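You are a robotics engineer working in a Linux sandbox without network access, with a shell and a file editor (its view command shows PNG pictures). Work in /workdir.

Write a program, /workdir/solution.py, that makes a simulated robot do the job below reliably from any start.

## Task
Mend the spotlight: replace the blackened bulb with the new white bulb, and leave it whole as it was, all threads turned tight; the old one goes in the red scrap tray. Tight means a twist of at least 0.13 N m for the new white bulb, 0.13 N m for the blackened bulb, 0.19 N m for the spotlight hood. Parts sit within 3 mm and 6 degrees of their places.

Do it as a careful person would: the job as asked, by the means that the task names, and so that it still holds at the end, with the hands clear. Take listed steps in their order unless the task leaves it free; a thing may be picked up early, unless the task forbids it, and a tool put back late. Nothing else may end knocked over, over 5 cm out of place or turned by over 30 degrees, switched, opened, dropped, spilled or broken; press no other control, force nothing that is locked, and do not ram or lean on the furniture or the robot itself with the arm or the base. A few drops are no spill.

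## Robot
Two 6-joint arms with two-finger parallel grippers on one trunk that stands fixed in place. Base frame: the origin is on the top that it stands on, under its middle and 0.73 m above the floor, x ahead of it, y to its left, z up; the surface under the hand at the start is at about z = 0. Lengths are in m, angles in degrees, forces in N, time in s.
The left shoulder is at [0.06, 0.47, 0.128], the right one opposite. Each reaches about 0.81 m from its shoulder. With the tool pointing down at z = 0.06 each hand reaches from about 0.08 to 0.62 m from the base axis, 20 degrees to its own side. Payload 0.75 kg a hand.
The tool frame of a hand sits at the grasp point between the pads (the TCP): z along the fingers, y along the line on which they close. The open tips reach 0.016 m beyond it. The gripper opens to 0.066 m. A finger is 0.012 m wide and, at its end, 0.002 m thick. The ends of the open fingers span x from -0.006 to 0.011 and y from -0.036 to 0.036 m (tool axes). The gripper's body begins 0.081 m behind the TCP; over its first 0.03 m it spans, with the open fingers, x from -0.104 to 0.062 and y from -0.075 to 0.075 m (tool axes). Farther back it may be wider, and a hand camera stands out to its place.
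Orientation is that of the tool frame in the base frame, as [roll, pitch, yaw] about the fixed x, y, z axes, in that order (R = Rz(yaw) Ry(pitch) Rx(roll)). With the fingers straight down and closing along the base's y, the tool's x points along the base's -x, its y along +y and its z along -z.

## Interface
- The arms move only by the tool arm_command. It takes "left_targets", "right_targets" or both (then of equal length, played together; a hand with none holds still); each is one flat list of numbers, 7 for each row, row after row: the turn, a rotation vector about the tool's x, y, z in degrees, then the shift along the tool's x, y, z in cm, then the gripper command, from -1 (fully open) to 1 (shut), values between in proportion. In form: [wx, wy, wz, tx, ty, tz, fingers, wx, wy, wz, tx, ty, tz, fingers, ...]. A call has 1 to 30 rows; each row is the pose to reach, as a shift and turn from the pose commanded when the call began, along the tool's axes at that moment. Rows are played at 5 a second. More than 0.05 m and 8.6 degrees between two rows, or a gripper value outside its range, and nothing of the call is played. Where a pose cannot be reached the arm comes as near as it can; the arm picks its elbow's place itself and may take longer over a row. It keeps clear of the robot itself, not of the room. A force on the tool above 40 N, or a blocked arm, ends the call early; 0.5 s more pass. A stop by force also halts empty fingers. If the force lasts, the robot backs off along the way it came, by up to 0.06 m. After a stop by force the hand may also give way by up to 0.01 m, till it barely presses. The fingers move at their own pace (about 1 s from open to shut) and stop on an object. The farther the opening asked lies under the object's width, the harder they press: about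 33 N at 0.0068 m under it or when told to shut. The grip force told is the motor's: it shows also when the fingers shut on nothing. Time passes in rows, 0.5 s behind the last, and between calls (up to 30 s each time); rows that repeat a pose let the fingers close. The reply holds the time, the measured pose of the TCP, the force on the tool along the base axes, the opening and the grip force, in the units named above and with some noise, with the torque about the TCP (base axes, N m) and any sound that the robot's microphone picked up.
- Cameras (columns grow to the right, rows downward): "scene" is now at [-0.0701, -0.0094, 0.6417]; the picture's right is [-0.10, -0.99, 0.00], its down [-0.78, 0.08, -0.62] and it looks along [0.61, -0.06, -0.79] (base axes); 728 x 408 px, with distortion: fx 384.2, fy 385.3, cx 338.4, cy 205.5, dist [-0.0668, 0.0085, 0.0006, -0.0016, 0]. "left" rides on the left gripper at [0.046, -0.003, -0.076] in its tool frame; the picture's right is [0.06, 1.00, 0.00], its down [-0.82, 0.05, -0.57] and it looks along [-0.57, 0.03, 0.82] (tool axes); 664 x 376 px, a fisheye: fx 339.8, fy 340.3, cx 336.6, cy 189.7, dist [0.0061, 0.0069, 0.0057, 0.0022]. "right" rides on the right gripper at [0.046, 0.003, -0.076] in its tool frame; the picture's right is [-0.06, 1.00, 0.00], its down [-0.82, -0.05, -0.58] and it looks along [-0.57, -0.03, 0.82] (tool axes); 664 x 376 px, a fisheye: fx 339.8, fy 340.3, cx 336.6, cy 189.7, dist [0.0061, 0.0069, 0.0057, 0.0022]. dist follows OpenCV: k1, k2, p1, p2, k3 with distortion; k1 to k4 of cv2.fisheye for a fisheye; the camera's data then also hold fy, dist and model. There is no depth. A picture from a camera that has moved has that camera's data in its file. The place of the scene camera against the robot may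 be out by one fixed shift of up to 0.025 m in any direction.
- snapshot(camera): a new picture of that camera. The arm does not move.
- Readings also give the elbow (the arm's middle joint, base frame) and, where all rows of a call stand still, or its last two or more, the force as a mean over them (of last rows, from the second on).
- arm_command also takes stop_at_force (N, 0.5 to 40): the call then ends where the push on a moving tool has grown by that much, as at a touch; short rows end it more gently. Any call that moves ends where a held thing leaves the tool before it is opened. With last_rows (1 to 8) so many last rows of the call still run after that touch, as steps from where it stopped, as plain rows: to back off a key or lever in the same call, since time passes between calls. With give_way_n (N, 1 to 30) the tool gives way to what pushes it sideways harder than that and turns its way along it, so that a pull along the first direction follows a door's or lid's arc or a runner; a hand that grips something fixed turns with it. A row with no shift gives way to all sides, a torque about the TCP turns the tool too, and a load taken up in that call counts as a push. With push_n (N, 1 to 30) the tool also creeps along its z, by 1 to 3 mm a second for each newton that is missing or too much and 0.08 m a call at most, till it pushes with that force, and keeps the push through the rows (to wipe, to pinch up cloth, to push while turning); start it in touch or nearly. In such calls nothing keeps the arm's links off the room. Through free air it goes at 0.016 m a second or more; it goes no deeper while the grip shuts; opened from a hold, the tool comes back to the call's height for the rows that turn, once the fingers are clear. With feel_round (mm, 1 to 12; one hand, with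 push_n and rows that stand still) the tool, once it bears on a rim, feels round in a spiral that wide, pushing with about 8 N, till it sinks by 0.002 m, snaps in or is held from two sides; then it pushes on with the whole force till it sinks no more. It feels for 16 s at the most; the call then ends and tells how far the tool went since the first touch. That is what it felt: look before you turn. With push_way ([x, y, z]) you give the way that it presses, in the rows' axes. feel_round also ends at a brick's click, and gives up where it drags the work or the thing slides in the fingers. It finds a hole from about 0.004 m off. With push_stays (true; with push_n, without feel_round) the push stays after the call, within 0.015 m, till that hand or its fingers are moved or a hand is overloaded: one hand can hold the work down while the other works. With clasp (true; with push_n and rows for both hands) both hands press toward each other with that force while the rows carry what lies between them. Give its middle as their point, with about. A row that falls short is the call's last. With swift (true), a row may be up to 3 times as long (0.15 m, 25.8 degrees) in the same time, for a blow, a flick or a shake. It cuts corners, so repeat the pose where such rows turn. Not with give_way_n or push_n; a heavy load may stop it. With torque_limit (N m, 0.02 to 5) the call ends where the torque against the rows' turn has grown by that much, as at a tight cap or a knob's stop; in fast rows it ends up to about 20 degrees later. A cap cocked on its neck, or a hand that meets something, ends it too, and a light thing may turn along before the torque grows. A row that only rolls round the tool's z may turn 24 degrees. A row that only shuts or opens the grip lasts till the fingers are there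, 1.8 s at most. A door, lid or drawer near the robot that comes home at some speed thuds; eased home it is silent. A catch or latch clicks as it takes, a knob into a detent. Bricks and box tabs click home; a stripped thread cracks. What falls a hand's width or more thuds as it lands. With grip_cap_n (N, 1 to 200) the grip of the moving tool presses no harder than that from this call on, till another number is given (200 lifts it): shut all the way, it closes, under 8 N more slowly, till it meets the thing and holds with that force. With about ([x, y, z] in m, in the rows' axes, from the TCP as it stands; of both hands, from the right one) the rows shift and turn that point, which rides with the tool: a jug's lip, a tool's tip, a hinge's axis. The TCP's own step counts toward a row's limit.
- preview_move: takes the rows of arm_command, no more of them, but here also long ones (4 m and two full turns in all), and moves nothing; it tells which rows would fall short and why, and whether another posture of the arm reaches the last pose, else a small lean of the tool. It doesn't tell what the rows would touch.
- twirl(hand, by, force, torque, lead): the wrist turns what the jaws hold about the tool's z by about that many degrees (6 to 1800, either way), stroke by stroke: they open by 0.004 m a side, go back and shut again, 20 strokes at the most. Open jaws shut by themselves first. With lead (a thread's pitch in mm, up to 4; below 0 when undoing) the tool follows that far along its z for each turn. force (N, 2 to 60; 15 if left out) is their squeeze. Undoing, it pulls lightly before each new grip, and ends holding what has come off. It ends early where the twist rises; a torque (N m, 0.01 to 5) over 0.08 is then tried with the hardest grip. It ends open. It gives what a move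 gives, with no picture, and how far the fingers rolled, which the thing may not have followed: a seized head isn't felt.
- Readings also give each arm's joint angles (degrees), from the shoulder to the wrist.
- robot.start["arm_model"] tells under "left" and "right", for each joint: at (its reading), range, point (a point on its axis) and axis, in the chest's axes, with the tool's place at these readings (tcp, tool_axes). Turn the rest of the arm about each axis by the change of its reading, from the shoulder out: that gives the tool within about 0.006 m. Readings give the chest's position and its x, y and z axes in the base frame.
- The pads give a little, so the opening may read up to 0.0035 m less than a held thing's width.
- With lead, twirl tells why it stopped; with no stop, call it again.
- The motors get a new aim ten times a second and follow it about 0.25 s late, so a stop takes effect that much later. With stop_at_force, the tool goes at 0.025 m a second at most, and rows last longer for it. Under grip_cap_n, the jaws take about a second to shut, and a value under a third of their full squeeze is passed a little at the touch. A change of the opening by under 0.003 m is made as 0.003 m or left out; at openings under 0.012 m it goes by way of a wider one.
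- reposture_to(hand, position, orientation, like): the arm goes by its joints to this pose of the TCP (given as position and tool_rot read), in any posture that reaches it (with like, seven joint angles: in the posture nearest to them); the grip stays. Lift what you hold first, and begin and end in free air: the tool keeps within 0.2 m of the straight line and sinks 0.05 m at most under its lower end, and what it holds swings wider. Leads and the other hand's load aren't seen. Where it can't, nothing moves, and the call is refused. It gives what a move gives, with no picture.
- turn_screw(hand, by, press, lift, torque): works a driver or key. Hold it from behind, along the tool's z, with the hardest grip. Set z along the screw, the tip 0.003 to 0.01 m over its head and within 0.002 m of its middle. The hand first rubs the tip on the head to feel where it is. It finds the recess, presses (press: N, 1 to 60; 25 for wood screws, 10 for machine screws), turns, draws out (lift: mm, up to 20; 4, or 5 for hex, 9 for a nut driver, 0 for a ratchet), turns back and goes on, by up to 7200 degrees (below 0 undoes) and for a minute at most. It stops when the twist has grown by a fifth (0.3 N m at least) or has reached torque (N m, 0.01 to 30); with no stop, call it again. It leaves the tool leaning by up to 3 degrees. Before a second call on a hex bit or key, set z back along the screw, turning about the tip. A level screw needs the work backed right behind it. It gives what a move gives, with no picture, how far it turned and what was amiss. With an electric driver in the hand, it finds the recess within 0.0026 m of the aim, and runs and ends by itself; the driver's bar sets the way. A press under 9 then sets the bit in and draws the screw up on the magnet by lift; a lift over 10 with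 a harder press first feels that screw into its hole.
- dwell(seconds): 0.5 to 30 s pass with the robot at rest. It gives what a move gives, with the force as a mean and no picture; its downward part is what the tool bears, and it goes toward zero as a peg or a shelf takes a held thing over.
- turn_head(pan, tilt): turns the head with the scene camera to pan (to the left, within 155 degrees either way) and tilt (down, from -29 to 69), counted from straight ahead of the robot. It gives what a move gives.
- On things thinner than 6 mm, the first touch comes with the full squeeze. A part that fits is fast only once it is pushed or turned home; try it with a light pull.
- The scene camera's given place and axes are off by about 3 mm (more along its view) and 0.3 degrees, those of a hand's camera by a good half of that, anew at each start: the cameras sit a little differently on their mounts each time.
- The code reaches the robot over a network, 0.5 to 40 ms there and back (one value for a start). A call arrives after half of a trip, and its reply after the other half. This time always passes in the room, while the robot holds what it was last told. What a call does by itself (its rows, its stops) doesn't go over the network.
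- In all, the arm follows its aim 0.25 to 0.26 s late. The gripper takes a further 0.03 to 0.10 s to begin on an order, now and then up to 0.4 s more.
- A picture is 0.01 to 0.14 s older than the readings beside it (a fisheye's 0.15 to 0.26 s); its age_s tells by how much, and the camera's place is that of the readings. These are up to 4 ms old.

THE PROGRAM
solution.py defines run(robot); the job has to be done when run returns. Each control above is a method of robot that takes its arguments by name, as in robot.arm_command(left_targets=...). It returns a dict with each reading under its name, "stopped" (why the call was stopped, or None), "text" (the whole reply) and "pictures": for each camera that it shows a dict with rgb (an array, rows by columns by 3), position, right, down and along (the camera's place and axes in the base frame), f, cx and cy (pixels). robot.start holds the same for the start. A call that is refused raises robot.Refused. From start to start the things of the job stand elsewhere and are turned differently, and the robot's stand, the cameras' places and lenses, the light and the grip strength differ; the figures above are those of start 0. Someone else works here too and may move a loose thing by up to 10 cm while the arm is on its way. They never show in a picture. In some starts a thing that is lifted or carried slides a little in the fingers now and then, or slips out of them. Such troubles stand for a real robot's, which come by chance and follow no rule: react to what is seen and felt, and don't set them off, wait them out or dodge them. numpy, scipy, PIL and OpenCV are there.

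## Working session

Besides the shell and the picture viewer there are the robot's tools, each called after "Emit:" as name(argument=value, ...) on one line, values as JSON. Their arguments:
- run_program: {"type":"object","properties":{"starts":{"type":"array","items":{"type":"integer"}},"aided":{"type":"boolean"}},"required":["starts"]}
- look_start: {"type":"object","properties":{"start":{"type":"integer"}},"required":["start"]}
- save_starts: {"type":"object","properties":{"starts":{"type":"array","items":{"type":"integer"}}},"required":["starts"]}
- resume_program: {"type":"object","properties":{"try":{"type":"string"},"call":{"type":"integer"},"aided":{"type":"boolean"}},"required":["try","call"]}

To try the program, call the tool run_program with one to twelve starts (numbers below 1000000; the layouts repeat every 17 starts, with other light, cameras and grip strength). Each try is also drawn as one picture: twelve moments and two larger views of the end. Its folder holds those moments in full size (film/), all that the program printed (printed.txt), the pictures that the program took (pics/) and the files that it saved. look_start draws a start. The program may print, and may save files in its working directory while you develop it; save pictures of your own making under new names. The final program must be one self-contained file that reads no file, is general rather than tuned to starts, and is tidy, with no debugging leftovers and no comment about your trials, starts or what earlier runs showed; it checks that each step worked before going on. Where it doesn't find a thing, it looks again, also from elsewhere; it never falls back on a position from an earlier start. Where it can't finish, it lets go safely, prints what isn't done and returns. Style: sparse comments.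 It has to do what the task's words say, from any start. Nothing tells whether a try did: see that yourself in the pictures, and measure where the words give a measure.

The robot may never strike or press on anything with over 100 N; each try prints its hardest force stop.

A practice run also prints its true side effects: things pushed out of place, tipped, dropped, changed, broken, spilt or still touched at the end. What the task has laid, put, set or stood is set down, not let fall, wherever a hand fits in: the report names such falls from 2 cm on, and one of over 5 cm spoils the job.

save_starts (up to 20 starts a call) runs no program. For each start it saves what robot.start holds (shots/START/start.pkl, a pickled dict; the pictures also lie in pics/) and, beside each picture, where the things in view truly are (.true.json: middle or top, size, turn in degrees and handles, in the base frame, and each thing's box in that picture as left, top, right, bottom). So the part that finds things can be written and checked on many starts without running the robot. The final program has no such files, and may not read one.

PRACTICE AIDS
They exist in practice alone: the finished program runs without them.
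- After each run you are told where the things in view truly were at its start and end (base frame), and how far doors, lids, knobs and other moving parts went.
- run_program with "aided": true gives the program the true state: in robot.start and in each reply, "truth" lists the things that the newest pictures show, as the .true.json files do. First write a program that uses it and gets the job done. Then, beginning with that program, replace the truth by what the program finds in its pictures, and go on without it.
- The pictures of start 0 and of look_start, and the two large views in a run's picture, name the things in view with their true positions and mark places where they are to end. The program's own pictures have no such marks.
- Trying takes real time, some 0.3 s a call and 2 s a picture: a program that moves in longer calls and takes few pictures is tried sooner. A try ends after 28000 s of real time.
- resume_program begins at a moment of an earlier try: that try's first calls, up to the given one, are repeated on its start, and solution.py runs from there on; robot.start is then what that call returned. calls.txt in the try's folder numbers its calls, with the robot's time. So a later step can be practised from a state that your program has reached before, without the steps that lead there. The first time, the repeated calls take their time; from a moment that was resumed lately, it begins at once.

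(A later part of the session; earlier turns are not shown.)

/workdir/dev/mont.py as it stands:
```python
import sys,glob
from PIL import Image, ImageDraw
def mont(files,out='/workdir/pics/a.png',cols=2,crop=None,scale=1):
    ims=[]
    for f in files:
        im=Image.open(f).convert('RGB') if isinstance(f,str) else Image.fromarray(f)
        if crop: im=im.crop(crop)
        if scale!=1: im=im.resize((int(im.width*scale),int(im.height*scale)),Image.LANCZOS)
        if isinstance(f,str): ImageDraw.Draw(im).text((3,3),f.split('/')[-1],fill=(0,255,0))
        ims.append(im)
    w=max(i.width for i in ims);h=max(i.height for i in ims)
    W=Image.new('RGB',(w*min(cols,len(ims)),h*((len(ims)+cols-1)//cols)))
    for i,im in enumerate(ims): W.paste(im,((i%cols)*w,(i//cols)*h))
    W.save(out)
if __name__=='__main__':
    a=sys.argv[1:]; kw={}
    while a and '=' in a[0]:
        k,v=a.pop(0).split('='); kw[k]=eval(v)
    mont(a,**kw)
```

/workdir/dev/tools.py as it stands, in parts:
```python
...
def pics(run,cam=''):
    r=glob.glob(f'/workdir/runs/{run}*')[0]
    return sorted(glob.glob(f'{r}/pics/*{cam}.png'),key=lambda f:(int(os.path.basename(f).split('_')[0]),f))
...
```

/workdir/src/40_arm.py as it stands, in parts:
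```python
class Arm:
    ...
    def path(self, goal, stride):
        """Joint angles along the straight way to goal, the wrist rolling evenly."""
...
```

Emit:
run_program(starts=[1,3,4,7,8,9,11,12,14,15], aided=true)

```text
start 1: the program ran to its end; ended at 68 s after 54 calls; force stops 0; side effects: none; picture: runs/015_start1/film.png
truly, at the start (base frame, m): swivel spotlight middle [0.165, -0.058, 0.034], turned -90.0 degrees; frosted lens middle [0.12, -0.058, 0.099], turned -90.0 degrees; new white bulb middle [0.215, -0.256, 0.018], turned -43.0 degrees; spotlight hood middle [0.12, -0.058, 0.086], turned -90.0 degrees; dud tray top [0.287, 0.208, 0.004], turned -95.0 degrees; bulb board middle [0.271, -0.258, 0.015], turned -74.0 degrees; red scrap tray middle [0.287, 0.208, 0.015], turned -95.0 degrees; leaflet middle [0.56, 0.023, 0.133], turned -106.0 degrees
truly, at the end (base frame, m): swivel spotlight middle [0.165, -0.058, 0.034], turned -90.0 degrees; frosted lens middle [0.12, -0.058, 0.099], turned -90.0 degrees; new white bulb middle [0.215, -0.256, 0.018], turned -43.0 degrees; spotlight hood middle [0.12, -0.058, 0.086], turned -90.0 degrees; dud tray top [0.287, 0.208, 0.004], turned -95.0 degrees; bulb board middle [0.271, -0.258, 0.015], turned -74.0 degrees; yellow napkin middle [0.287, 0.592, 0.023], its own corners [[0.274, 0.602, 0.007], [0.323, 0.527, 0.005], [0.292, 0.556, 0.046], [0.3, 0.644, 0.005]], 15% lying open; white linen tub middle [0.3, 0.595, 0.015], turned -90.0 degrees; red scrap tray middle [0.287, 0.208, 0.015], turned -95.0 degrees; leaflet middle [0.56, 0.023, 0.133], turned -106.0 degrees
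settle 3 [-0.3  0.1 -1.2] [-0.4  0.1  0.1] [ 0.1  1.3 -2.5]
settle 2 [-0.2  0.2 -0.2] [-0.1  0.1 -0.1] [-0.9 -0.5  1.1]
settle 2 [ 0.1  0.4 -0.4] [0.1 0.1 0.5] [-0.8  0.6 -1.9]
settle 6 [-0.2  0.1 -0.2] [ 0.3 -0.1  0.1] [0.3 5.3 0. ]
right hand would fall short: row 2, 3, 4 (row 2: joint 6 at its end (1 is at the shoulder); short by 0.001 m and 65.0 degrees; another posture of the arm reaches the last pose)
settle 2 [-0.3  0.1 -0.8] [0.  0.  0.3] [0.1 0.6 1.7]
settle 2 [ 0.1  0.4 -0.2] [ 0.1 -0.1 -0.4] [ 0.9  1.7 -1.2]
settle 5 [ 0.5  0.6 -0.6] [-0.1 -0.1 -0.1] [0.2 0.3 1. ]
settle 4 [-0.4  0.1 -0.3] [-0.   0.1 -0.4] [-0.9 -1.9 -0.3]
settle 4 [ 0.1 -0.6  0.7] [ 0.1 -0.1 -0.1] [ 0.3  0.2 -1.3]

start 3: the program ran to its end; ended at 64 s after 50 calls; force stops 0; side effects: none; picture: runs/015_start3/film.png
truly, at the start (base frame, m): swivel spotlight middle [0.349, -0.057, 0.034], turned -103.0 degrees; frosted lens middle [0.305, -0.047, 0.099], turned -103.0 degrees; new white bulb middle [0.283, -0.248, 0.023], turned -151.0 degrees; spotlight hood middle [0.305, -0.047, 0.086], turned -103.0 degrees; dud tray top [0.201, 0.15, 0.004], turned -59.0 degrees; bulb board middle [0.257, -0.228, 0.015], turned -79.0 degrees; red scrap tray middle [0.201, 0.15, 0.015], turned -59.0 degrees; leaflet middle [0.602, -0.034, 0.133], turned -90.0 degrees
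truly, at the end (base frame, m): swivel spotlight middle [0.349, -0.057, 0.034], turned -103.0 degrees; frosted lens middle [0.305, -0.047, 0.099], turned -103.0 degrees; new white bulb middle [0.283, -0.248, 0.023], turned -151.0 degrees; spotlight hood middle [0.305, -0.047, 0.086], turned -103.0 degrees; dud tray top [0.201, 0.15, 0.004], turned -59.0 degrees; bulb board middle [0.257, -0.228, 0.015], turned -79.0 degrees; yellow napkin middle [0.287, 0.592, 0.023], its own corners [[0.274, 0.602, 0.007], [0.323, 0.527, 0.005], [0.292, 0.556, 0.046], [0.3, 0.644, 0.005]], 15% lying open; white linen tub middle [0.3, 0.595, 0.015], turned -90.0 degrees; leaflet middle [0.602, -0.034, 0.133], turned -90.0 degrees; red scrap tray middle [0.201, 0.15, 0.015], turned -59.0 degrees
settle 3 [ 0.3  0.8 -0.3] [-0.   0.1  0.1] [ 1.8  3.  -1.5]
settle 4 [0.1 0.4 0.1] [-0.  -0.   0.2] [-2.8 -3.6 -1.2]
settle 2 [-0.2 -0.1 -1.1] [-0.1  0.1  0.1] [-0.5 -1.1 -1.2]
settle 2 [-0.6 -0.6  0.4] [-0.2  0.2 -0. ] [-0.8 -1.  -0.2]
right hand would fall short: row 2, 3, 4 (row 2: joint 6 at its end (1 is at the shoulder); short by 0.001 m and 64.0 degrees; another posture of the arm reaches the last pose)
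settle 6 [0.4 0.2 0.8] [ 0.1 -0.2  0.2] [2.7 1.7 1. ]
settle 2 [ 0.1  0.2 -1.1] [ 0.1  0.1 -0.2] [-0.1  1.3  1.6]
settle 2 [ 0.  -0.6 -0.9] [-0.1  0.1  0.1] [ 0.8 -0.7 -2.4]
settle 2 [-0.1  0.1 -1.1] [ 0.1  0.1 -0.4] [-0.4 -0.3  0.3]
settle 3 [-0.1 -0.6  0.5] [ 0.4  0.1 -0.5] [ 2.5  2.9 -0.1]

start 4: the program ran to its end; ended at 70 s after 56 calls; force stops 0; side effects: none; picture: runs/015_start4/film.png
truly, at the start (base frame, m): swivel spotlight middle [0.16, 0.169, 0.034], turned -112.0 degrees; frosted lens middle [0.118, 0.186, 0.099], turned -112.0 degrees; new white bulb middle [0.289, -0.043, 0.023], turned 82.0 degrees; spotlight hood middle [0.118, 0.186, 0.086], turned -112.0 degrees; dud tray top [0.272, 0.414, 0.004], turned -72.0 degrees; red scrap tray middle [0.272, 0.414, 0.015], turned -72.0 degrees
truly, at the end (base frame, m): swivel spotlight middle [0.16, 0.169, 0.034], turned -112.0 degrees; frosted lens middle [0.118, 0.186, 0.099], turned -112.0 degrees; new white bulb middle [0.289, -0.043, 0.023], turned 82.0 degrees; spotlight hood middle [0.118, 0.186, 0.086], turned -112.0 degrees; dud tray top [0.272, 0.414, 0.004], turned -72.0 degrees; bulb board middle [0.249, -0.025, 0.015], turned -90.0 degrees; red scrap tray middle [0.272, 0.414, 0.015], turned -72.0 degrees; leaflet middle [0.523, 0.055, 0.133], turned -96.0 degrees; yellow napkin middle [0.287, 0.792, 0.023], its own corners [[0.274, 0.802, 0.007], [0.323, 0.727, 0.005], [0.292, 0.756, 0.046], [0.3, 0.844, 0.005]], 15% lying open; white linen tub middle [0.3, 0.795, 0.015], turned -90.0 degrees
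settle 4 [0.  0.4 0.2] [-0.1  0.1  0.1] [ 1.  -1.1  1.8]
settle 1 [ 0.4  0.  -0.6] [0.3 0.1 0.1] [-0.3  1.   1.7]
settle 3 [0.5 0.3 0.9] [-0.1  0.   0.5] [ 0.6 -1.1 -2.2]
settle 2 [-0.2  0.3  1. ] [-0.3 -0.   0.2] [ 0.1 -2.8 -0.1]
left hand would fall short: row 2, 3, 4 (row 2: joint 6 at its end (1 is at the shoulder); short by 0.002 m and 63.0 degrees; another posture of the arm reaches the last pose)
settle 6 [ 0.2 -0.3  1.1] [ 0.1 -0.  -0.1] [-0.3 -1.3 -0.2]
settle 2 [-0.4 -0.7 -0.3] [-0.   0.1  0.3] [0.4 0.4 2.1]
settle 3 [ 0.2  0.1 -0.6] [-0.   0.   0.1] [ 2.4  3.6 -0.9]
settle 6 [ 0.  -0.4 -1.5] [-0.2  0.1 -0.2] [ 3.2  3.8 -0.1]
settle 4 [ 0.8 -0.1  0.3] [ 0.2  0.1 -0. ] [-1.2 -1.9  0. ]

start 7: the program ran to its end; ended at 69 s after 54 calls; force stops 0; side effects: none; picture: runs/015_start7/film.png
truly, at the start (base frame, m): swivel spotlight middle [0.157, 0.077, 0.034], turned -89.0 degrees; frosted lens middle [0.112, 0.076, 0.099], turned -89.0 degrees; new white bulb middle [0.285, -0.097, 0.023], turned 48.0 degrees; spotlight hood middle [0.112, 0.076, 0.086], turned -89.0 degrees; dud tray top [0.277, 0.296, 0.004], turned -81.0 degrees; red scrap tray middle [0.277, 0.296, 0.015], turned -81.0 degrees; bulb board middle [0.278, -0.136, 0.015], turned -108.0 degrees; yellow napkin middle [0.287, 0.692, 0.023], its own corners [[0.274, 0.702, 0.007], [0.323, 0.627, 0.005], [0.292, 0.656, 0.046], [0.3, 0.744, 0.005]], 15% lying open; white linen tub middle [0.3, 0.695, 0.015], turned -90.0 degrees
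truly, at the end (base frame, m): swivel spotlight middle [0.157, 0.077, 0.034], turned -89.0 degrees; frosted lens middle [0.112, 0.076, 0.099], turned -89.0 degrees; new white bulb middle [0.285, -0.097, 0.023], turned 48.0 degrees; spotlight hood middle [0.112, 0.076, 0.086], turned -89.0 degrees; dud tray top [0.277, 0.296, 0.004], turned -81.0 degrees; bulb board middle [0.278, -0.136, 0.015], turned -108.0 degrees; leaflet middle [0.541, -0.033, 0.133], turned -80.0 degrees; red scrap tray middle [0.277, 0.296, 0.015], turned -81.0 degrees; yellow napkin middle [0.287, 0.692, 0.023], its own corners [[0.274, 0.702, 0.007], [0.323, 0.627, 0.005], [0.292, 0.656, 0.046], [0.3, 0.744, 0.005]], 15% lying open; white linen tub middle [0.3, 0.695, 0.015], turned -90.0 degrees
settle 4 [ 0.   0.9 -0.5] [-0.4 -0.1 -0.1] [ 1.4 -4.   0.3]
settle 1 [-0.6 -0.6  0. ] [ 0.1  0.3 -0. ] [ 0.2 -1.   0.4]
settle 3 [-0.5  0.3  0.2] [-0.1 -0.1 -0.3] [ 0.2  3.3 -1.5]
settle 2 [-0.8 -0.4  0.5] [ 0.1 -0.2 -0.2] [ 0.8 -4.3  1.1]
left hand would fall short: row 2, 3, 4 (row 2: joint 6 at its end (1 is at the shoulder); short by 0.001 m and 65.0 degrees; another posture of the arm reaches the last pose)
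settle 4 [ 0.7  0.2 -0.9] [ 0.1  0.1 -0.2] [1.9 4.5 0.7]
settle 8 [0.  1.7 2.4] [ 0.3 -0.1  0. ] [-1.4 -3.   0.1]
settle 1 [ 0.6 -0.6 -0.6] [-0.   0.1 -0.4] [0.3 0.2 0.8]
settle 4 [-0.4 -0.8 -0.4] [-0.1  0.2 -0.2] [ 2.   4.9 -0.9]
settle 2 [-0.3  0.1  0.2] [ 0.1  0.1 -0.2] [-1.7 -2.7 -0.1]

start 8: the program ran to its end; ended at 64 s after 53 calls; force stops 0; side effects: none; picture: runs/015_start8/film.png
truly, at the start (base frame, m): swivel spotlight middle [0.27, -0.098, 0.034], turned -107.0 degrees; frosted lens middle [0.227, -0.085, 0.099], turned -107.0 degrees; new white bulb middle [0.243, -0.289, 0.023], turned 81.0 degrees; spotlight hood middle [0.227, -0.085, 0.086], turned -107.0 degrees; dud tray top [0.246, 0.11, 0.004], turned -82.0 degrees; yellow napkin middle [0.287, 0.542, 0.023], its own corners [[0.274, 0.552, 0.007], [0.323, 0.477, 0.005], [0.292, 0.506, 0.046], [0.3, 0.594, 0.005]], 15% lying open; white linen tub middle [0.3, 0.545, 0.015], turned -90.0 degrees; bulb board middle [0.277, -0.283, 0.015], turned -79.0 degrees; leaflet middle [0.539, -0.099, 0.133], turned -81.0 degrees
truly, at the end (base frame, m): swivel spotlight middle [0.27, -0.098, 0.034], turned -107.0 degrees; frosted lens middle [0.227, -0.085, 0.099], turned -107.0 degrees; new white bulb middle [0.243, -0.289, 0.023], turned 81.0 degrees; spotlight hood middle [0.227, -0.085, 0.086], turned -107.0 degrees; dud tray top [0.246, 0.11, 0.004], turned -82.0 degrees; bulb board middle [0.277, -0.283, 0.015], turned -79.0 degrees; yellow napkin middle [0.287, 0.542, 0.023], its own corners [[0.274, 0.552, 0.007], [0.323, 0.477, 0.005], [0.292, 0.506, 0.046], [0.3, 0.594, 0.005]], 15% lying open; white linen tub middle [0.3, 0.545, 0.015], turned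 -90.0 degrees; leaflet middle [0.539, -0.099, 0.133], turned -81.0 degrees; red scrap tray middle [0.246, 0.11, 0.015], turned -82.0 degrees
settle 7 [ 0.4 -0.3 -0.3] [-0.2 -0.   0.1] [ 1.3  1.6 -0.3]
settle 4 [-0.3  0.4 -0.2] [-0.3  0.1 -0.2] [-1.7 -3.5 -1.8]
settle 1 [0.5 0.2 0.1] [ 0.1  0.2 -0.3] [ 1.6  1.9 -0.7]
settle 2 [-0.1  0.5  0.1] [ 0.4 -0.1 -0.4] [0.  1.9 1.6]
right hand would fall short: row 2, 3, 4 (row 2: joint 6 at its end (1 is at the shoulder); short by 0.001 m and 65.0 degrees; another posture of the arm reaches the last pose)
settle 6 [0.6 0.2 0.4] [-0.  -0.  -0.1] [ 1.  -0.7  0.7]
settle 1 [-0.6 -0.1  0.5] [ 0.1 -0.  -0.1] [0.7 0.  0.8]
settle 3 [-0.6  0.   0.2] [-0.   0.  -0.2] [-2.  -1.1 -0.9]
settle 3 [ 0.4 -0.7  0.3] [-0.1 -0.2  0.3] [2.8 2.4 0.5]
settle 2 [-0.6 -0.2  0.2] [-0.1  0.1 -0.1] [ 0.1 -0.9 -0.5]

start 9: the program ran to its end; ended at 66 s after 47 calls; force stops 0; side effects: none; picture: runs/015_start9/film.png
truly, at the start (base frame, m): swivel spotlight middle [0.262, 0.09, 0.034], turned -89.0 degrees; frosted lens middle [0.217, 0.089, 0.099], turned -89.0 degrees; new white bulb middle [0.082, -0.048, 0.015], turned 164.0 degrees; spotlight hood middle [0.217, 0.089, 0.086], turned -89.0 degrees; dud tray top [0.162, 0.277, 0.004], turned -113.0 degrees; leaflet middle [0.496, 0.076, 0.133], turned -91.0 degrees; bulb board middle [0.163, -0.084, 0.015], turned -103.0 degrees; red scrap tray middle [0.162, 0.277, 0.015], turned -113.0 degrees
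truly, at the end (base frame, m): swivel spotlight middle [0.262, 0.09, 0.034], turned -89.0 degrees; frosted lens middle [0.217, 0.089, 0.099], turned -89.0 degrees; new white bulb middle [0.082, -0.048, 0.015], turned 164.0 degrees; spotlight hood middle [0.217, 0.089, 0.086], turned -89.0 degrees; dud tray top [0.162, 0.277, 0.004], turned -113.0 degrees; bulb board middle [0.163, -0.084, 0.015], turned -103.0 degrees; red scrap tray middle [0.162, 0.277, 0.015], turned -113.0 degrees; yellow napkin middle [0.187, 0.692, 0.023], its own corners [[0.174, 0.702, 0.007], [0.223, 0.627, 0.005], [0.192, 0.656, 0.046], [0.2, 0.744, 0.005]], 15% lying open; white linen tub middle [0.2, 0.695, 0.015], turned -90.0 degrees; leaflet middle [0.496, 0.076, 0.133], turned -91.0 degrees
settle 4 [ 0.3 -0.5  0.8] [-0.1 -0.3 -0.1] [ 0.6 -2.8 -2. ]
settle 4 [-0.8  0.2  0.5] [-0.1  0.3 -0.2] [ 1.3 -2.6 -0.7]
settle 2 [-0.8  0.3 -0.1] [-0.1  0.1  0.1] [ 0.  -0.7  2.1]
settle 3 [-0.2 -0.5 -0.3] [-0.   0.1 -0.3] [ 0.1 -2.6 -1.7]
left hand would fall short: row 2, 3, 4 (row 2: joint 6 at its end (1 is at the shoulder); short by 0.001 m and 65.0 degrees; another posture of the arm reaches the last pose)
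settle 4 [ 0.1 -0.1  1.2] [ 0.4 -0.1  0.3] [1.4 0.4 0.8]
settle 2 [ 0.   0.3 -0.3] [ 0.   0.  -0.1] [0.  0.9 1.1]
STOP out of reach t: 58.7
left_position: [0.2794, 0.4695, 0.2433]
left_tool_rot: [-179.8, 0.6, 179.9]
left_wrist_force: [-0.6, -0.3, -0.5]
left_wrist_torque: [-0.03, -0.03, 0.0]
left_gripper_width: 0.066
left_grip_force: 0.1
left_joint angles: [-0.1, -26.7, 0.0, 112.8, 0.2, 93.4, -0.2]
left_elbow: [-0.0219, 0.4699, 0
the right arm was stopped: out of reach
STOP out of reach t: 59.4
left_position: [0.2795, 0.4695, 0.2433]
left_tool_rot: [-179.8, 0.6, 179.9]
left_wrist_force: [0.0, 0.0, -1.4]
left_wrist_torque: [-0.01, -0.04, -0.02]
left_gripper_width: 0.066
left_grip_force: 0.1
left_joint angles: [-0.1, -26.7, 0.0, 112.8, 0.2, 93.4, -0.2]
left_elbow: [-0.0219, 0.4699, 0
the right arm was stopped: out of reach
settle 2 [-0.4 -0.4 -0.4] [-0.  -0.2  0.1] [ 0.2 -0.5  1.3]

start 11: the program ran to its end; ended at 74 s after 57 calls; force stops 0; side effects: none; picture: runs/015_start11/film.png
truly, at the start (base frame, m): swivel spotlight middle [0.201, 0.021, 0.034], turned -69.0 degrees; frosted lens middle [0.159, 0.005, 0.099], turned -69.0 degrees; new white bulb middle [0.278, -0.204, 0.023], turned -124.0 degrees; spotlight hood middle [0.159, 0.005, 0.086], turned -69.0 degrees; dud tray top [0.286, 0.254, 0.004], turned -81.0 degrees; red scrap tray middle [0.286, 0.254, 0.015], turned -81.0 degrees; leaflet middle [0.547, -0.1, 0.133], turned -106.0 degrees; bulb board middle [0.243, -0.189, 0.015], turned -56.0 degrees
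truly, at the end (base frame, m): swivel spotlight middle [0.201, 0.021, 0.034], turned -69.0 degrees; frosted lens middle [0.159, 0.005, 0.099], turned -69.0 degrees; new white bulb middle [0.278, -0.204, 0.023], turned -124.0 degrees; spotlight hood middle [0.159, 0.005, 0.086], turned -69.0 degrees; dud tray top [0.286, 0.254, 0.004], turned -81.0 degrees; bulb board middle [0.243, -0.189, 0.015], turned -56.0 degrees; yellow napkin middle [0.287, 0.642, 0.023], its own corners [[0.274, 0.652, 0.007], [0.323, 0.577, 0.005], [0.292, 0.606, 0.046], [0.3, 0.694, 0.005]], 15% lying open; leaflet middle [0.547, -0.1, 0.133], turned -106.0 degrees; white linen tub middle [0.3, 0.645, 0.015], turned -90.0 degrees; red scrap tray middle [0.286, 0.254, 0.015], turned -81.0 degrees
settle 3 [0.3 0.  1.1] [-0.1  0.1  0.1] [ 0.8 -5.5  1. ]
settle 6 [ 0.1  0.6 -0.6] [ 0.3  0.2 -0.1] [ 1.6 -3.1  0.2]
settle 4 [-0.1 -0.4 -1.1] [ 0.1 -0.  -0.3] [-0.9  1.9  0.4]
settle 3 [ 0.3 -0.1  0.5] [ 0.1  0.  -0. ] [ 0.9 -5.9  0.2]
left hand would fall short: row 2, 3, 4 (row 2: joint 6 at its end (1 is at the shoulder); short by 0.001 m and 64.0 degrees; another posture of the arm reaches the last pose)
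settle 3 [0.3 0.7 0.4] [ 0.2 -0.3 -0.1] [2.8 3.1 0.2]
settle 1 [0.2 0.2 0.6] [ 0.3 -0.1  0. ] [ 0.4 -0.1  0.9]
settle 2 [0.4 0.9 0.1] [0.1 0.1 0.2] [ 0.8  0.4 -1.1]
settle 2 [ 0.1  0.  -0.3] [-0.  -0.2 -0.1] [-0.1  0.   2.1]
settle 6 [-0.2  0.   0.3] [ 0.1  0.  -0.1] [-2.1 -0.7  0. ]

start 12: the program ran to its end; ended at 57 s after 45 calls; force stops 0; side effects: none; picture: runs/015_start12/film.png
truly, at the start (base frame, m): swivel spotlight middle [0.179, -0.137, 0.034], turned -65.0 degrees; frosted lens middle [0.138, -0.156, 0.099], turned -65.0 degrees; new white bulb middle [0.211, -0.383, 0.019], turned -115.0 degrees; spotlight hood middle [0.138, -0.156, 0.086], turned -65.0 degrees; dud tray top [0.246, 0.094, 0.004], turned -94.0 degrees; yellow napkin middle [0.287, 0.492, 0.023], its own corners [[0.274, 0.502, 0.007], [0.323, 0.427, 0.005], [0.292, 0.456, 0.046], [0.3, 0.544, 0.005]], 15% lying open; white linen tub middle [0.3, 0.495, 0.015], turned -90.0 degrees; bulb board middle [0.254, -0.318, 0.015], turned -87.0 degrees; red scrap tray middle [0.246, 0.094, 0.015], turned -94.0 degrees
truly, at the end (base frame, m): swivel spotlight middle [0.179, -0.137, 0.034], turned -65.0 degrees; frosted lens middle [0.138, -0.156, 0.099], turned -65.0 degrees; new white bulb middle [0.211, -0.383, 0.019], turned -115.0 degrees; spotlight hood middle [0.138, -0.156, 0.086], turned -65.0 degrees; dud tray top [0.246, 0.094, 0.004], turned -94.0 degrees; bulb board middle [0.254, -0.318, 0.015], turned -87.0 degrees; yellow napkin middle [0.287, 0.492, 0.023], its own corners [[0.274, 0.502, 0.007], [0.323, 0.427, 0.005], [0.292, 0.456, 0.046], [0.3, 0.544, 0.005]], 15% lying open; white linen tub middle [0.3, 0.495, 0.015], turned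 -90.0 degrees; leaflet middle [0.543, -0.097, 0.133], turned -94.0 degrees; red scrap tray middle [0.246, 0.094, 0.015], turned -94.0 degrees
settle 2 [-0.4  0.6 -0.1] [-0.1 -0.1  0. ] [ 0.2  0.5 -1.8]
settle 3 [ 0.3 -0.4 -0.3] [ 0.2 -0.1 -0.4] [ 0.   3.  -0.1]
settle 2 [-0.5  0.5  1.1] [0.2 0.3 0. ] [0.8 1.3 0. ]
settle 3 [-0.1 -0.7  0.3] [-0.1  0.  -0.4] [ 0.  -0.2 -1.8]
right hand would fall short: row 2, 3, 4 (row 2: joint 6 at its end (1 is at the shoulder); short by 0.001 m and 64.0 degrees; another posture of the arm reaches the last pose)
settle 5 [-0.2  0.1  0.2] [-0.1 -0.  -0.2] [ 0.3  0.1 -2.2]
settle 1 [0.1 0.8 0.9] [-0.2  0.2 -0.1] [-0.8  0.1  0.8]
settle 3 [0.3 0.1 1.3] [ 0.2 -0.3  0.1] [ 1.1  0.8 -2.5]
settle 1 [0.5 0.  0.2] [-0.   0.1 -0.2] [ 0.2 -1.1  1.6]
settle 1 [0.6 0.3 0.8] [ 0.2 -0.3  0.2] [2.1 1.5 0.2]

start 14: the program ran to its end; ended at 64 s after 54 calls; force stops 0; side effects: none; picture: runs/015_start14/film.png
truly, at the start (base frame, m): swivel spotlight middle [0.315, -0.026, 0.034], turned -69.0 degrees; frosted lens middle [0.273, -0.043, 0.099], turned -69.0 degrees; new white bulb middle [0.262, -0.157, 0.015], turned -65.0 degrees; spotlight hood middle [0.273, -0.043, 0.086], turned -69.0 degrees; dud tray top [0.235, 0.195, 0.004], turned -88.0 degrees; bulb board middle [0.229, -0.25, 0.015], turned -125.0 degrees; red scrap tray middle [0.235, 0.195, 0.015], turned -88.0 degrees; leaflet middle [0.605, -0.061, 0.133], turned -89.0 degrees
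truly, at the end (base frame, m): swivel spotlight middle [0.315, -0.026, 0.034], turned -69.0 degrees; frosted lens middle [0.273, -0.043, 0.099], turned -69.0 degrees; new white bulb middle [0.262, -0.157, 0.015], turned -65.0 degrees; spotlight hood middle [0.273, -0.043, 0.086], turned -69.0 degrees; dud tray top [0.235, 0.195, 0.004], turned -88.0 degrees; bulb board middle [0.229, -0.25, 0.015], turned -125.0 degrees; yellow napkin middle [0.287, 0.592, 0.023], its own corners [[0.274, 0.602, 0.007], [0.323, 0.527, 0.005], [0.292, 0.556, 0.046], [0.3, 0.644, 0.005]], 15% lying open; white linen tub middle [0.3, 0.595, 0.015], turned -90.0 degrees; leaflet middle [0.605, -0.061, 0.133], turned -89.0 degrees; red scrap tray middle [0.235, 0.195, 0.015], turned -88.0 degrees
settle 4 [0.1 0.1 0.6] [ 0.1 -0.  -0.1] [2.  6.  1.8]
settle 2 [ 0.7  0.  -0.4] [0.  0.1 0.1] [1.1 0.7 2.4]
settle 4 [-0.2  0.5 -0.2] [ 0.1 -0.2 -0. ] [ 2.   5.5 -0.2]
settle 5 [ 0.6  0.1 -0.1] [-0.1 -0.  -0.1] [2.1 2.8 0.1]
right hand would fall short: row 2, 3, 4 (row 2: joint 6 at its end (1 is at the shoulder); short by 0.001 m and 64.0 degrees; another posture of the arm reaches the last pose)
settle 5 [-0.8  0.2 -0.9] [-0.2  0.   0.1] [-0.1 -1.3 -1. ]
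settle 3 [-0.2 -0.5 -0.1] [-0.   0.1  0.2] [ 0.   0.3 -2.3]
settle 2 [ 0.5 -0.3 -0.3] [ 0.  -0.1  0. ] [0.8 1.2 1.9]
settle 3 [ 0.8  0.3 -0.6] [-0.1 -0.2 -0.4] [ 2.6  2.9 -0.6]
settle 2 [ 0.3 -0.2 -0.1] [ 0.1 -0.1  0.2] [-0.1 -1.5  0.8]

start 15: the program ran to its end; ended at 62 s after 47 calls; force stops 0; side effects: none; picture: runs/015_start15/film.png
truly, at the start (base frame, m): swivel spotlight middle [0.223, -0.041, 0.034], turned -74.0 degrees; frosted lens middle [0.18, -0.053, 0.099], turned -74.0 degrees; new white bulb middle [0.234, -0.264, 0.019], turned -101.0 degrees; spotlight hood middle [0.18, -0.053, 0.086], turned -74.0 degrees; dud tray top [0.233, 0.189, 0.004], turned -109.0 degrees; bulb board middle [0.282, -0.244, 0.015], turned -86.0 degrees; leaflet middle [0.579, 0.003, 0.133], turned -94.0 degrees; red scrap tray middle [0.233, 0.189, 0.015], turned -109.0 degrees
truly, at the end (base frame, m): swivel spotlight middle [0.223, -0.041, 0.034], turned -74.0 degrees; frosted lens middle [0.18, -0.053, 0.099], turned -74.0 degrees; new white bulb middle [0.234, -0.264, 0.019], turned -101.0 degrees; spotlight hood middle [0.18, -0.053, 0.086], turned -74.0 degrees; dud tray top [0.233, 0.189, 0.004], turned -109.0 degrees; bulb board middle [0.282, -0.244, 0.015], turned -86.0 degrees; yellow napkin middle [0.287, 0.592, 0.023], its own corners [[0.274, 0.602, 0.007], [0.323, 0.527, 0.005], [0.292, 0.556, 0.046], [0.3, 0.644, 0.005]], 15% lying open; white linen tub middle [0.3, 0.595, 0.015], turned -90.0 degrees; red scrap tray middle [0.233, 0.189, 0.015], turned -109.0 degrees; leaflet middle [0.579, 0.003, 0.133], turned -94.0 degrees
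settle 5 [-0.1 -0.4 -1. ] [ 0.2  0.2 -0.2] [1.2 3.7 1.3]
settle 2 [ 0.5 -0.4 -0.2] [ 0.3 -0.1 -0. ] [0.5 0.5 0.5]
settle 3 [-0.1 -0.1  0.5] [-0.1  0.1 -0.4] [ 0.2  1.1 -1.9]
settle 3 [-0.2  0.8  0.6] [ 0.   0.2 -0.1] [-1.1 -3.3  0.1]
right hand would fall short: row 2, 3, 4 (row 2: joint 6 at its end (1 is at the shoulder); short by 0.002 m and 64.0 degrees; another posture of the arm reaches the last pose)
settle 3 [-0.3 -0.8  0.6] [0.1 0.1 0.3] [ 0.2  0.1 -2.2]
settle 2 [ 0.7  0.  -0.1] [ 0.4 -0.  -0.3] [2.5 2.1 0.4]
settle 1 [-0.8 -0.3  0.3] [ 0.1  0.  -0.1] [-1.  -1.2  0.5]
settle 2 [0.1 0.6 0.4] [ 0.2 -0.3 -0.2] [ 2.6  2.8 -0.5]
settle 2 [ 0.   0.3 -1.2] [-0.1 -0.  -0.3] [-1.6 -2.2  0. ]
```

```bash
cd /workdir && python3 - <<'E'
import sys; sys.path.insert(0,'dev')
from tools import *
fs=[]
for s in (1,3,4,7,8,9,11,12,14,15):
    p=pics(f'015_start{s}/'.rstrip('/')+'/','right') if 0 else sorted(glob.glob(f'runs/015_start{s}/pics/*right.png'))
    fs.append(p[-3] if s!=9 else p[-1])
mont(fs,cols=4,crop=(130,0,540,290))
E
```

```text
(no output)
```

View /workdir/pics/a.png

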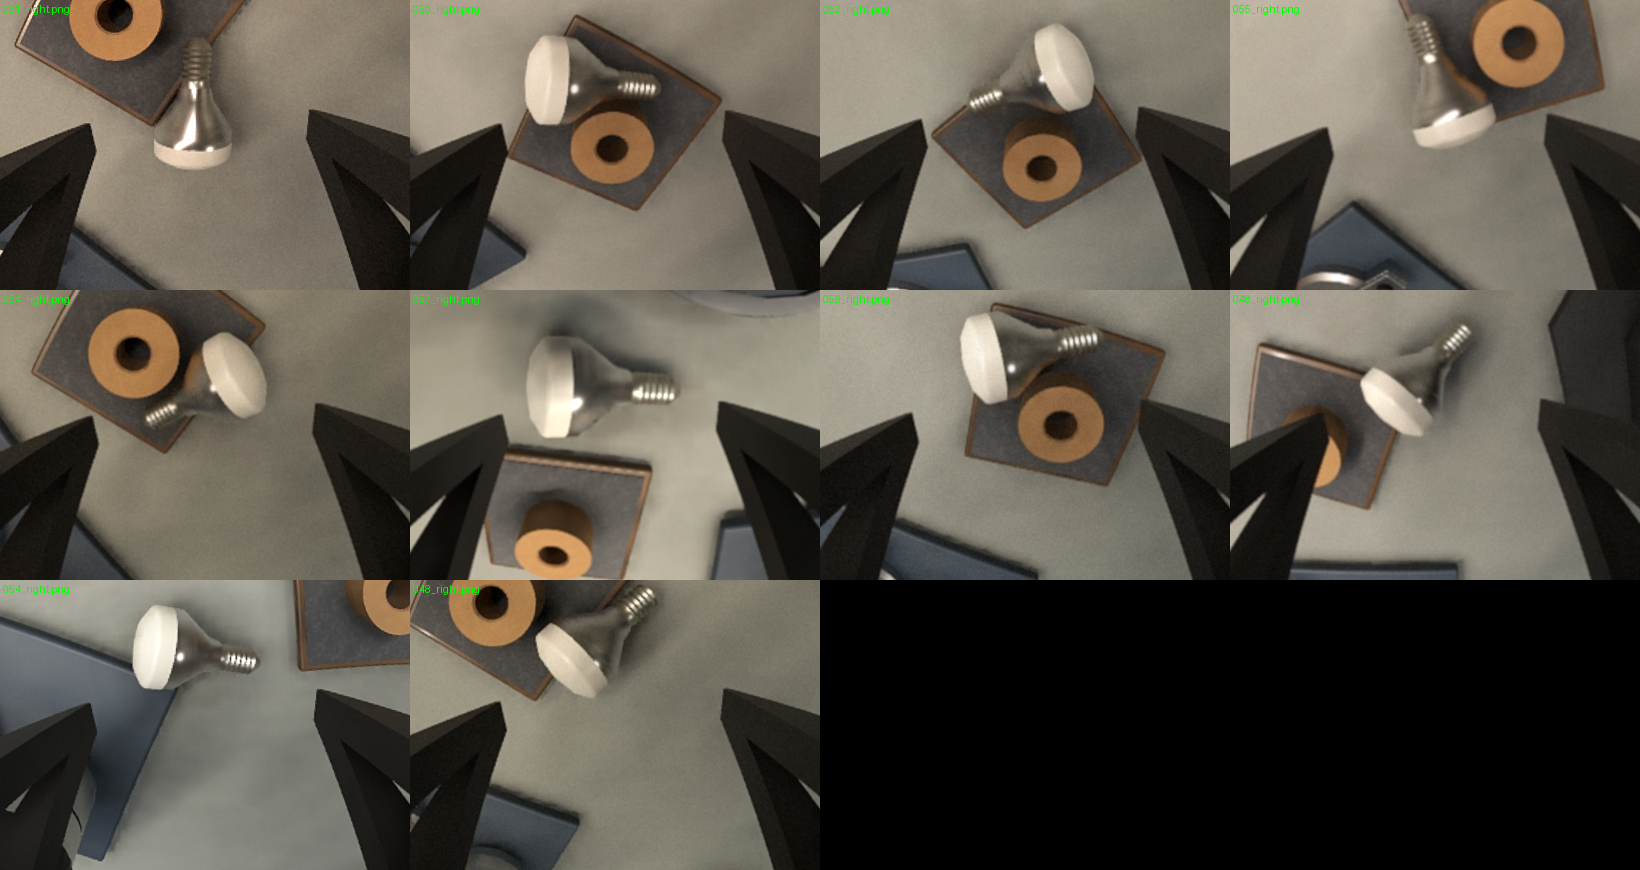

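```bash
cd /workdir && python3 - <<'E'
import sys; sys.path.insert(0,'dev')
from tools import *
fs=[]
for s,k in ((1,0),(4,0),(7,1),(9,2),(14,3),(12,1)):
    p=[f for f in sorted(glob.glob(f'runs/015_start{s}/pics/*.png')) if '/000' not in f]
    fs.append(p[3+k])
mont(fs,cols=3)
print([os.path.basename(f) for f in pics('007')])
print([os.path.basename(f) for f in pics('010')])
print([os.path.basename(f) for f in pics('011')])
E
```

```text
['043_right.png', '044_left.png', '049_right.png', '050_left.png', '068_right.png', '069_left.png', '077_right.png', '078_left.png', '083_right.png', '084_left.png', '091_right.png', '092_left.png', '102_right.png', '103_left.png', '111_right.png', '112_left.png', '113_scene.png']
['187_right.png', '188_left.png', '198_right.png', '199_left.png', '203_right.png', '204_left.png', '210_right.png', '211_left.png', '212_scene.png', '221_left.png', '226_left.png', '235_right.png', '236_left.png']
['285_right.png', '286_left.png', '304_right.png', '305_left.png']
```

View /workdir/pics/a.png

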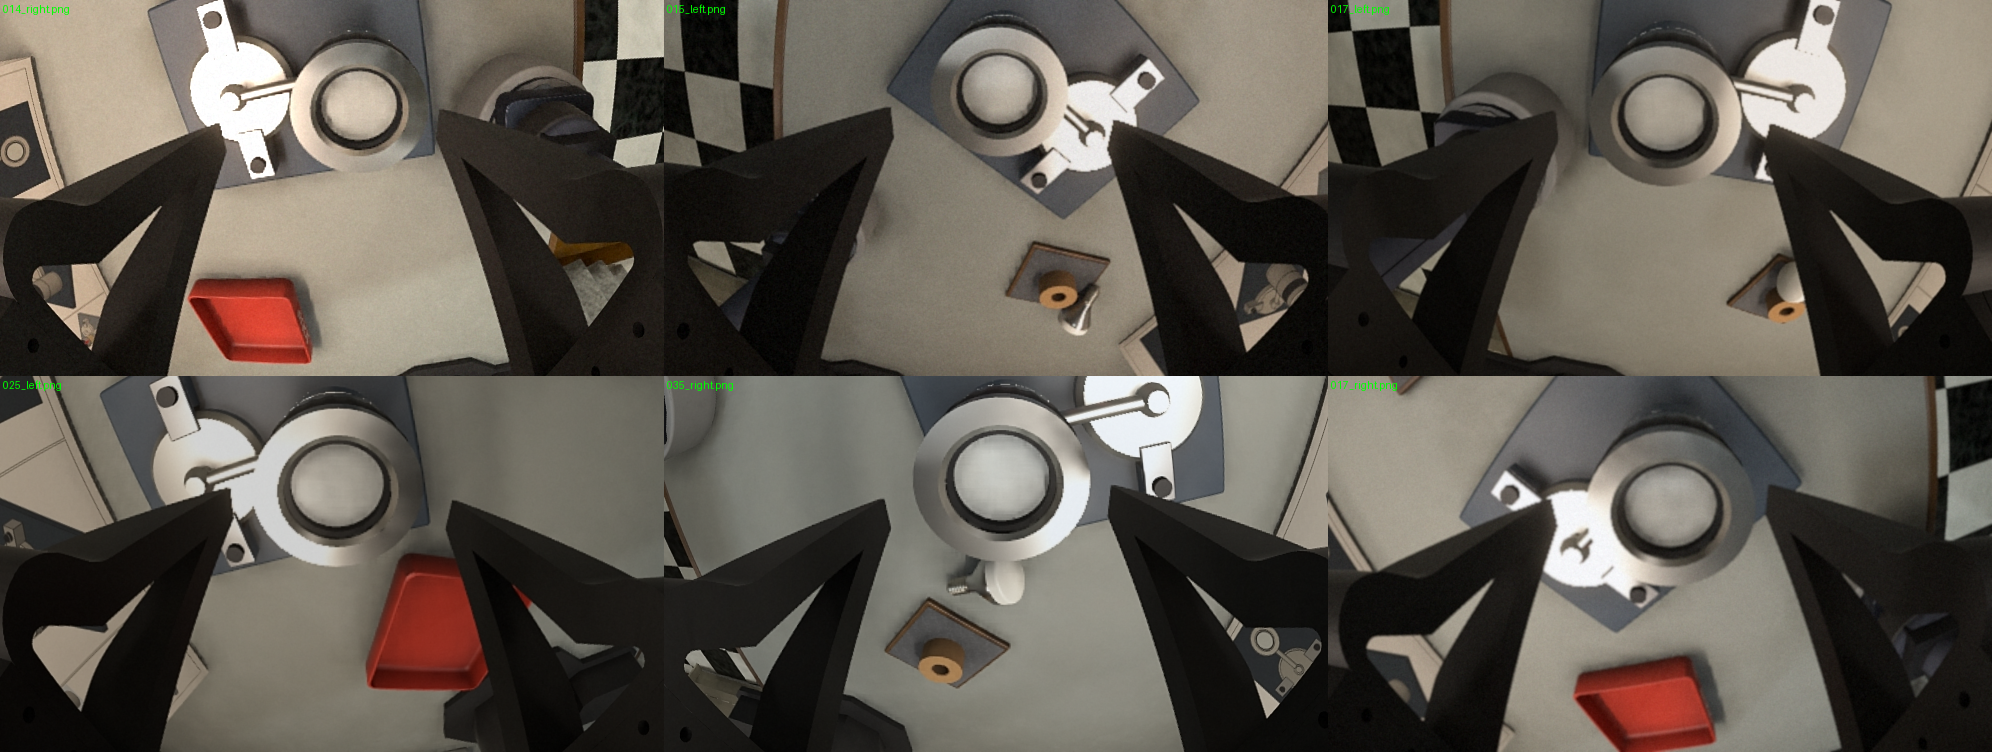

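```bash
cd /workdir && R=runs/007_start0/pics; Q=runs/010_start0/pics; python3 dev/mont.py cols=4 'crop=(140,0,540,300)' scale=1.2 $R/049_right.png $R/068_right.png $R/077_right.png $R/083_right.png $R/091_right.png $R/102_right.png $R/111_right.png $R/112_left.png $Q/210_right.png $Q/211_left.png $Q/226_left.png $R/092_left.png
```

```text
(no output)
```

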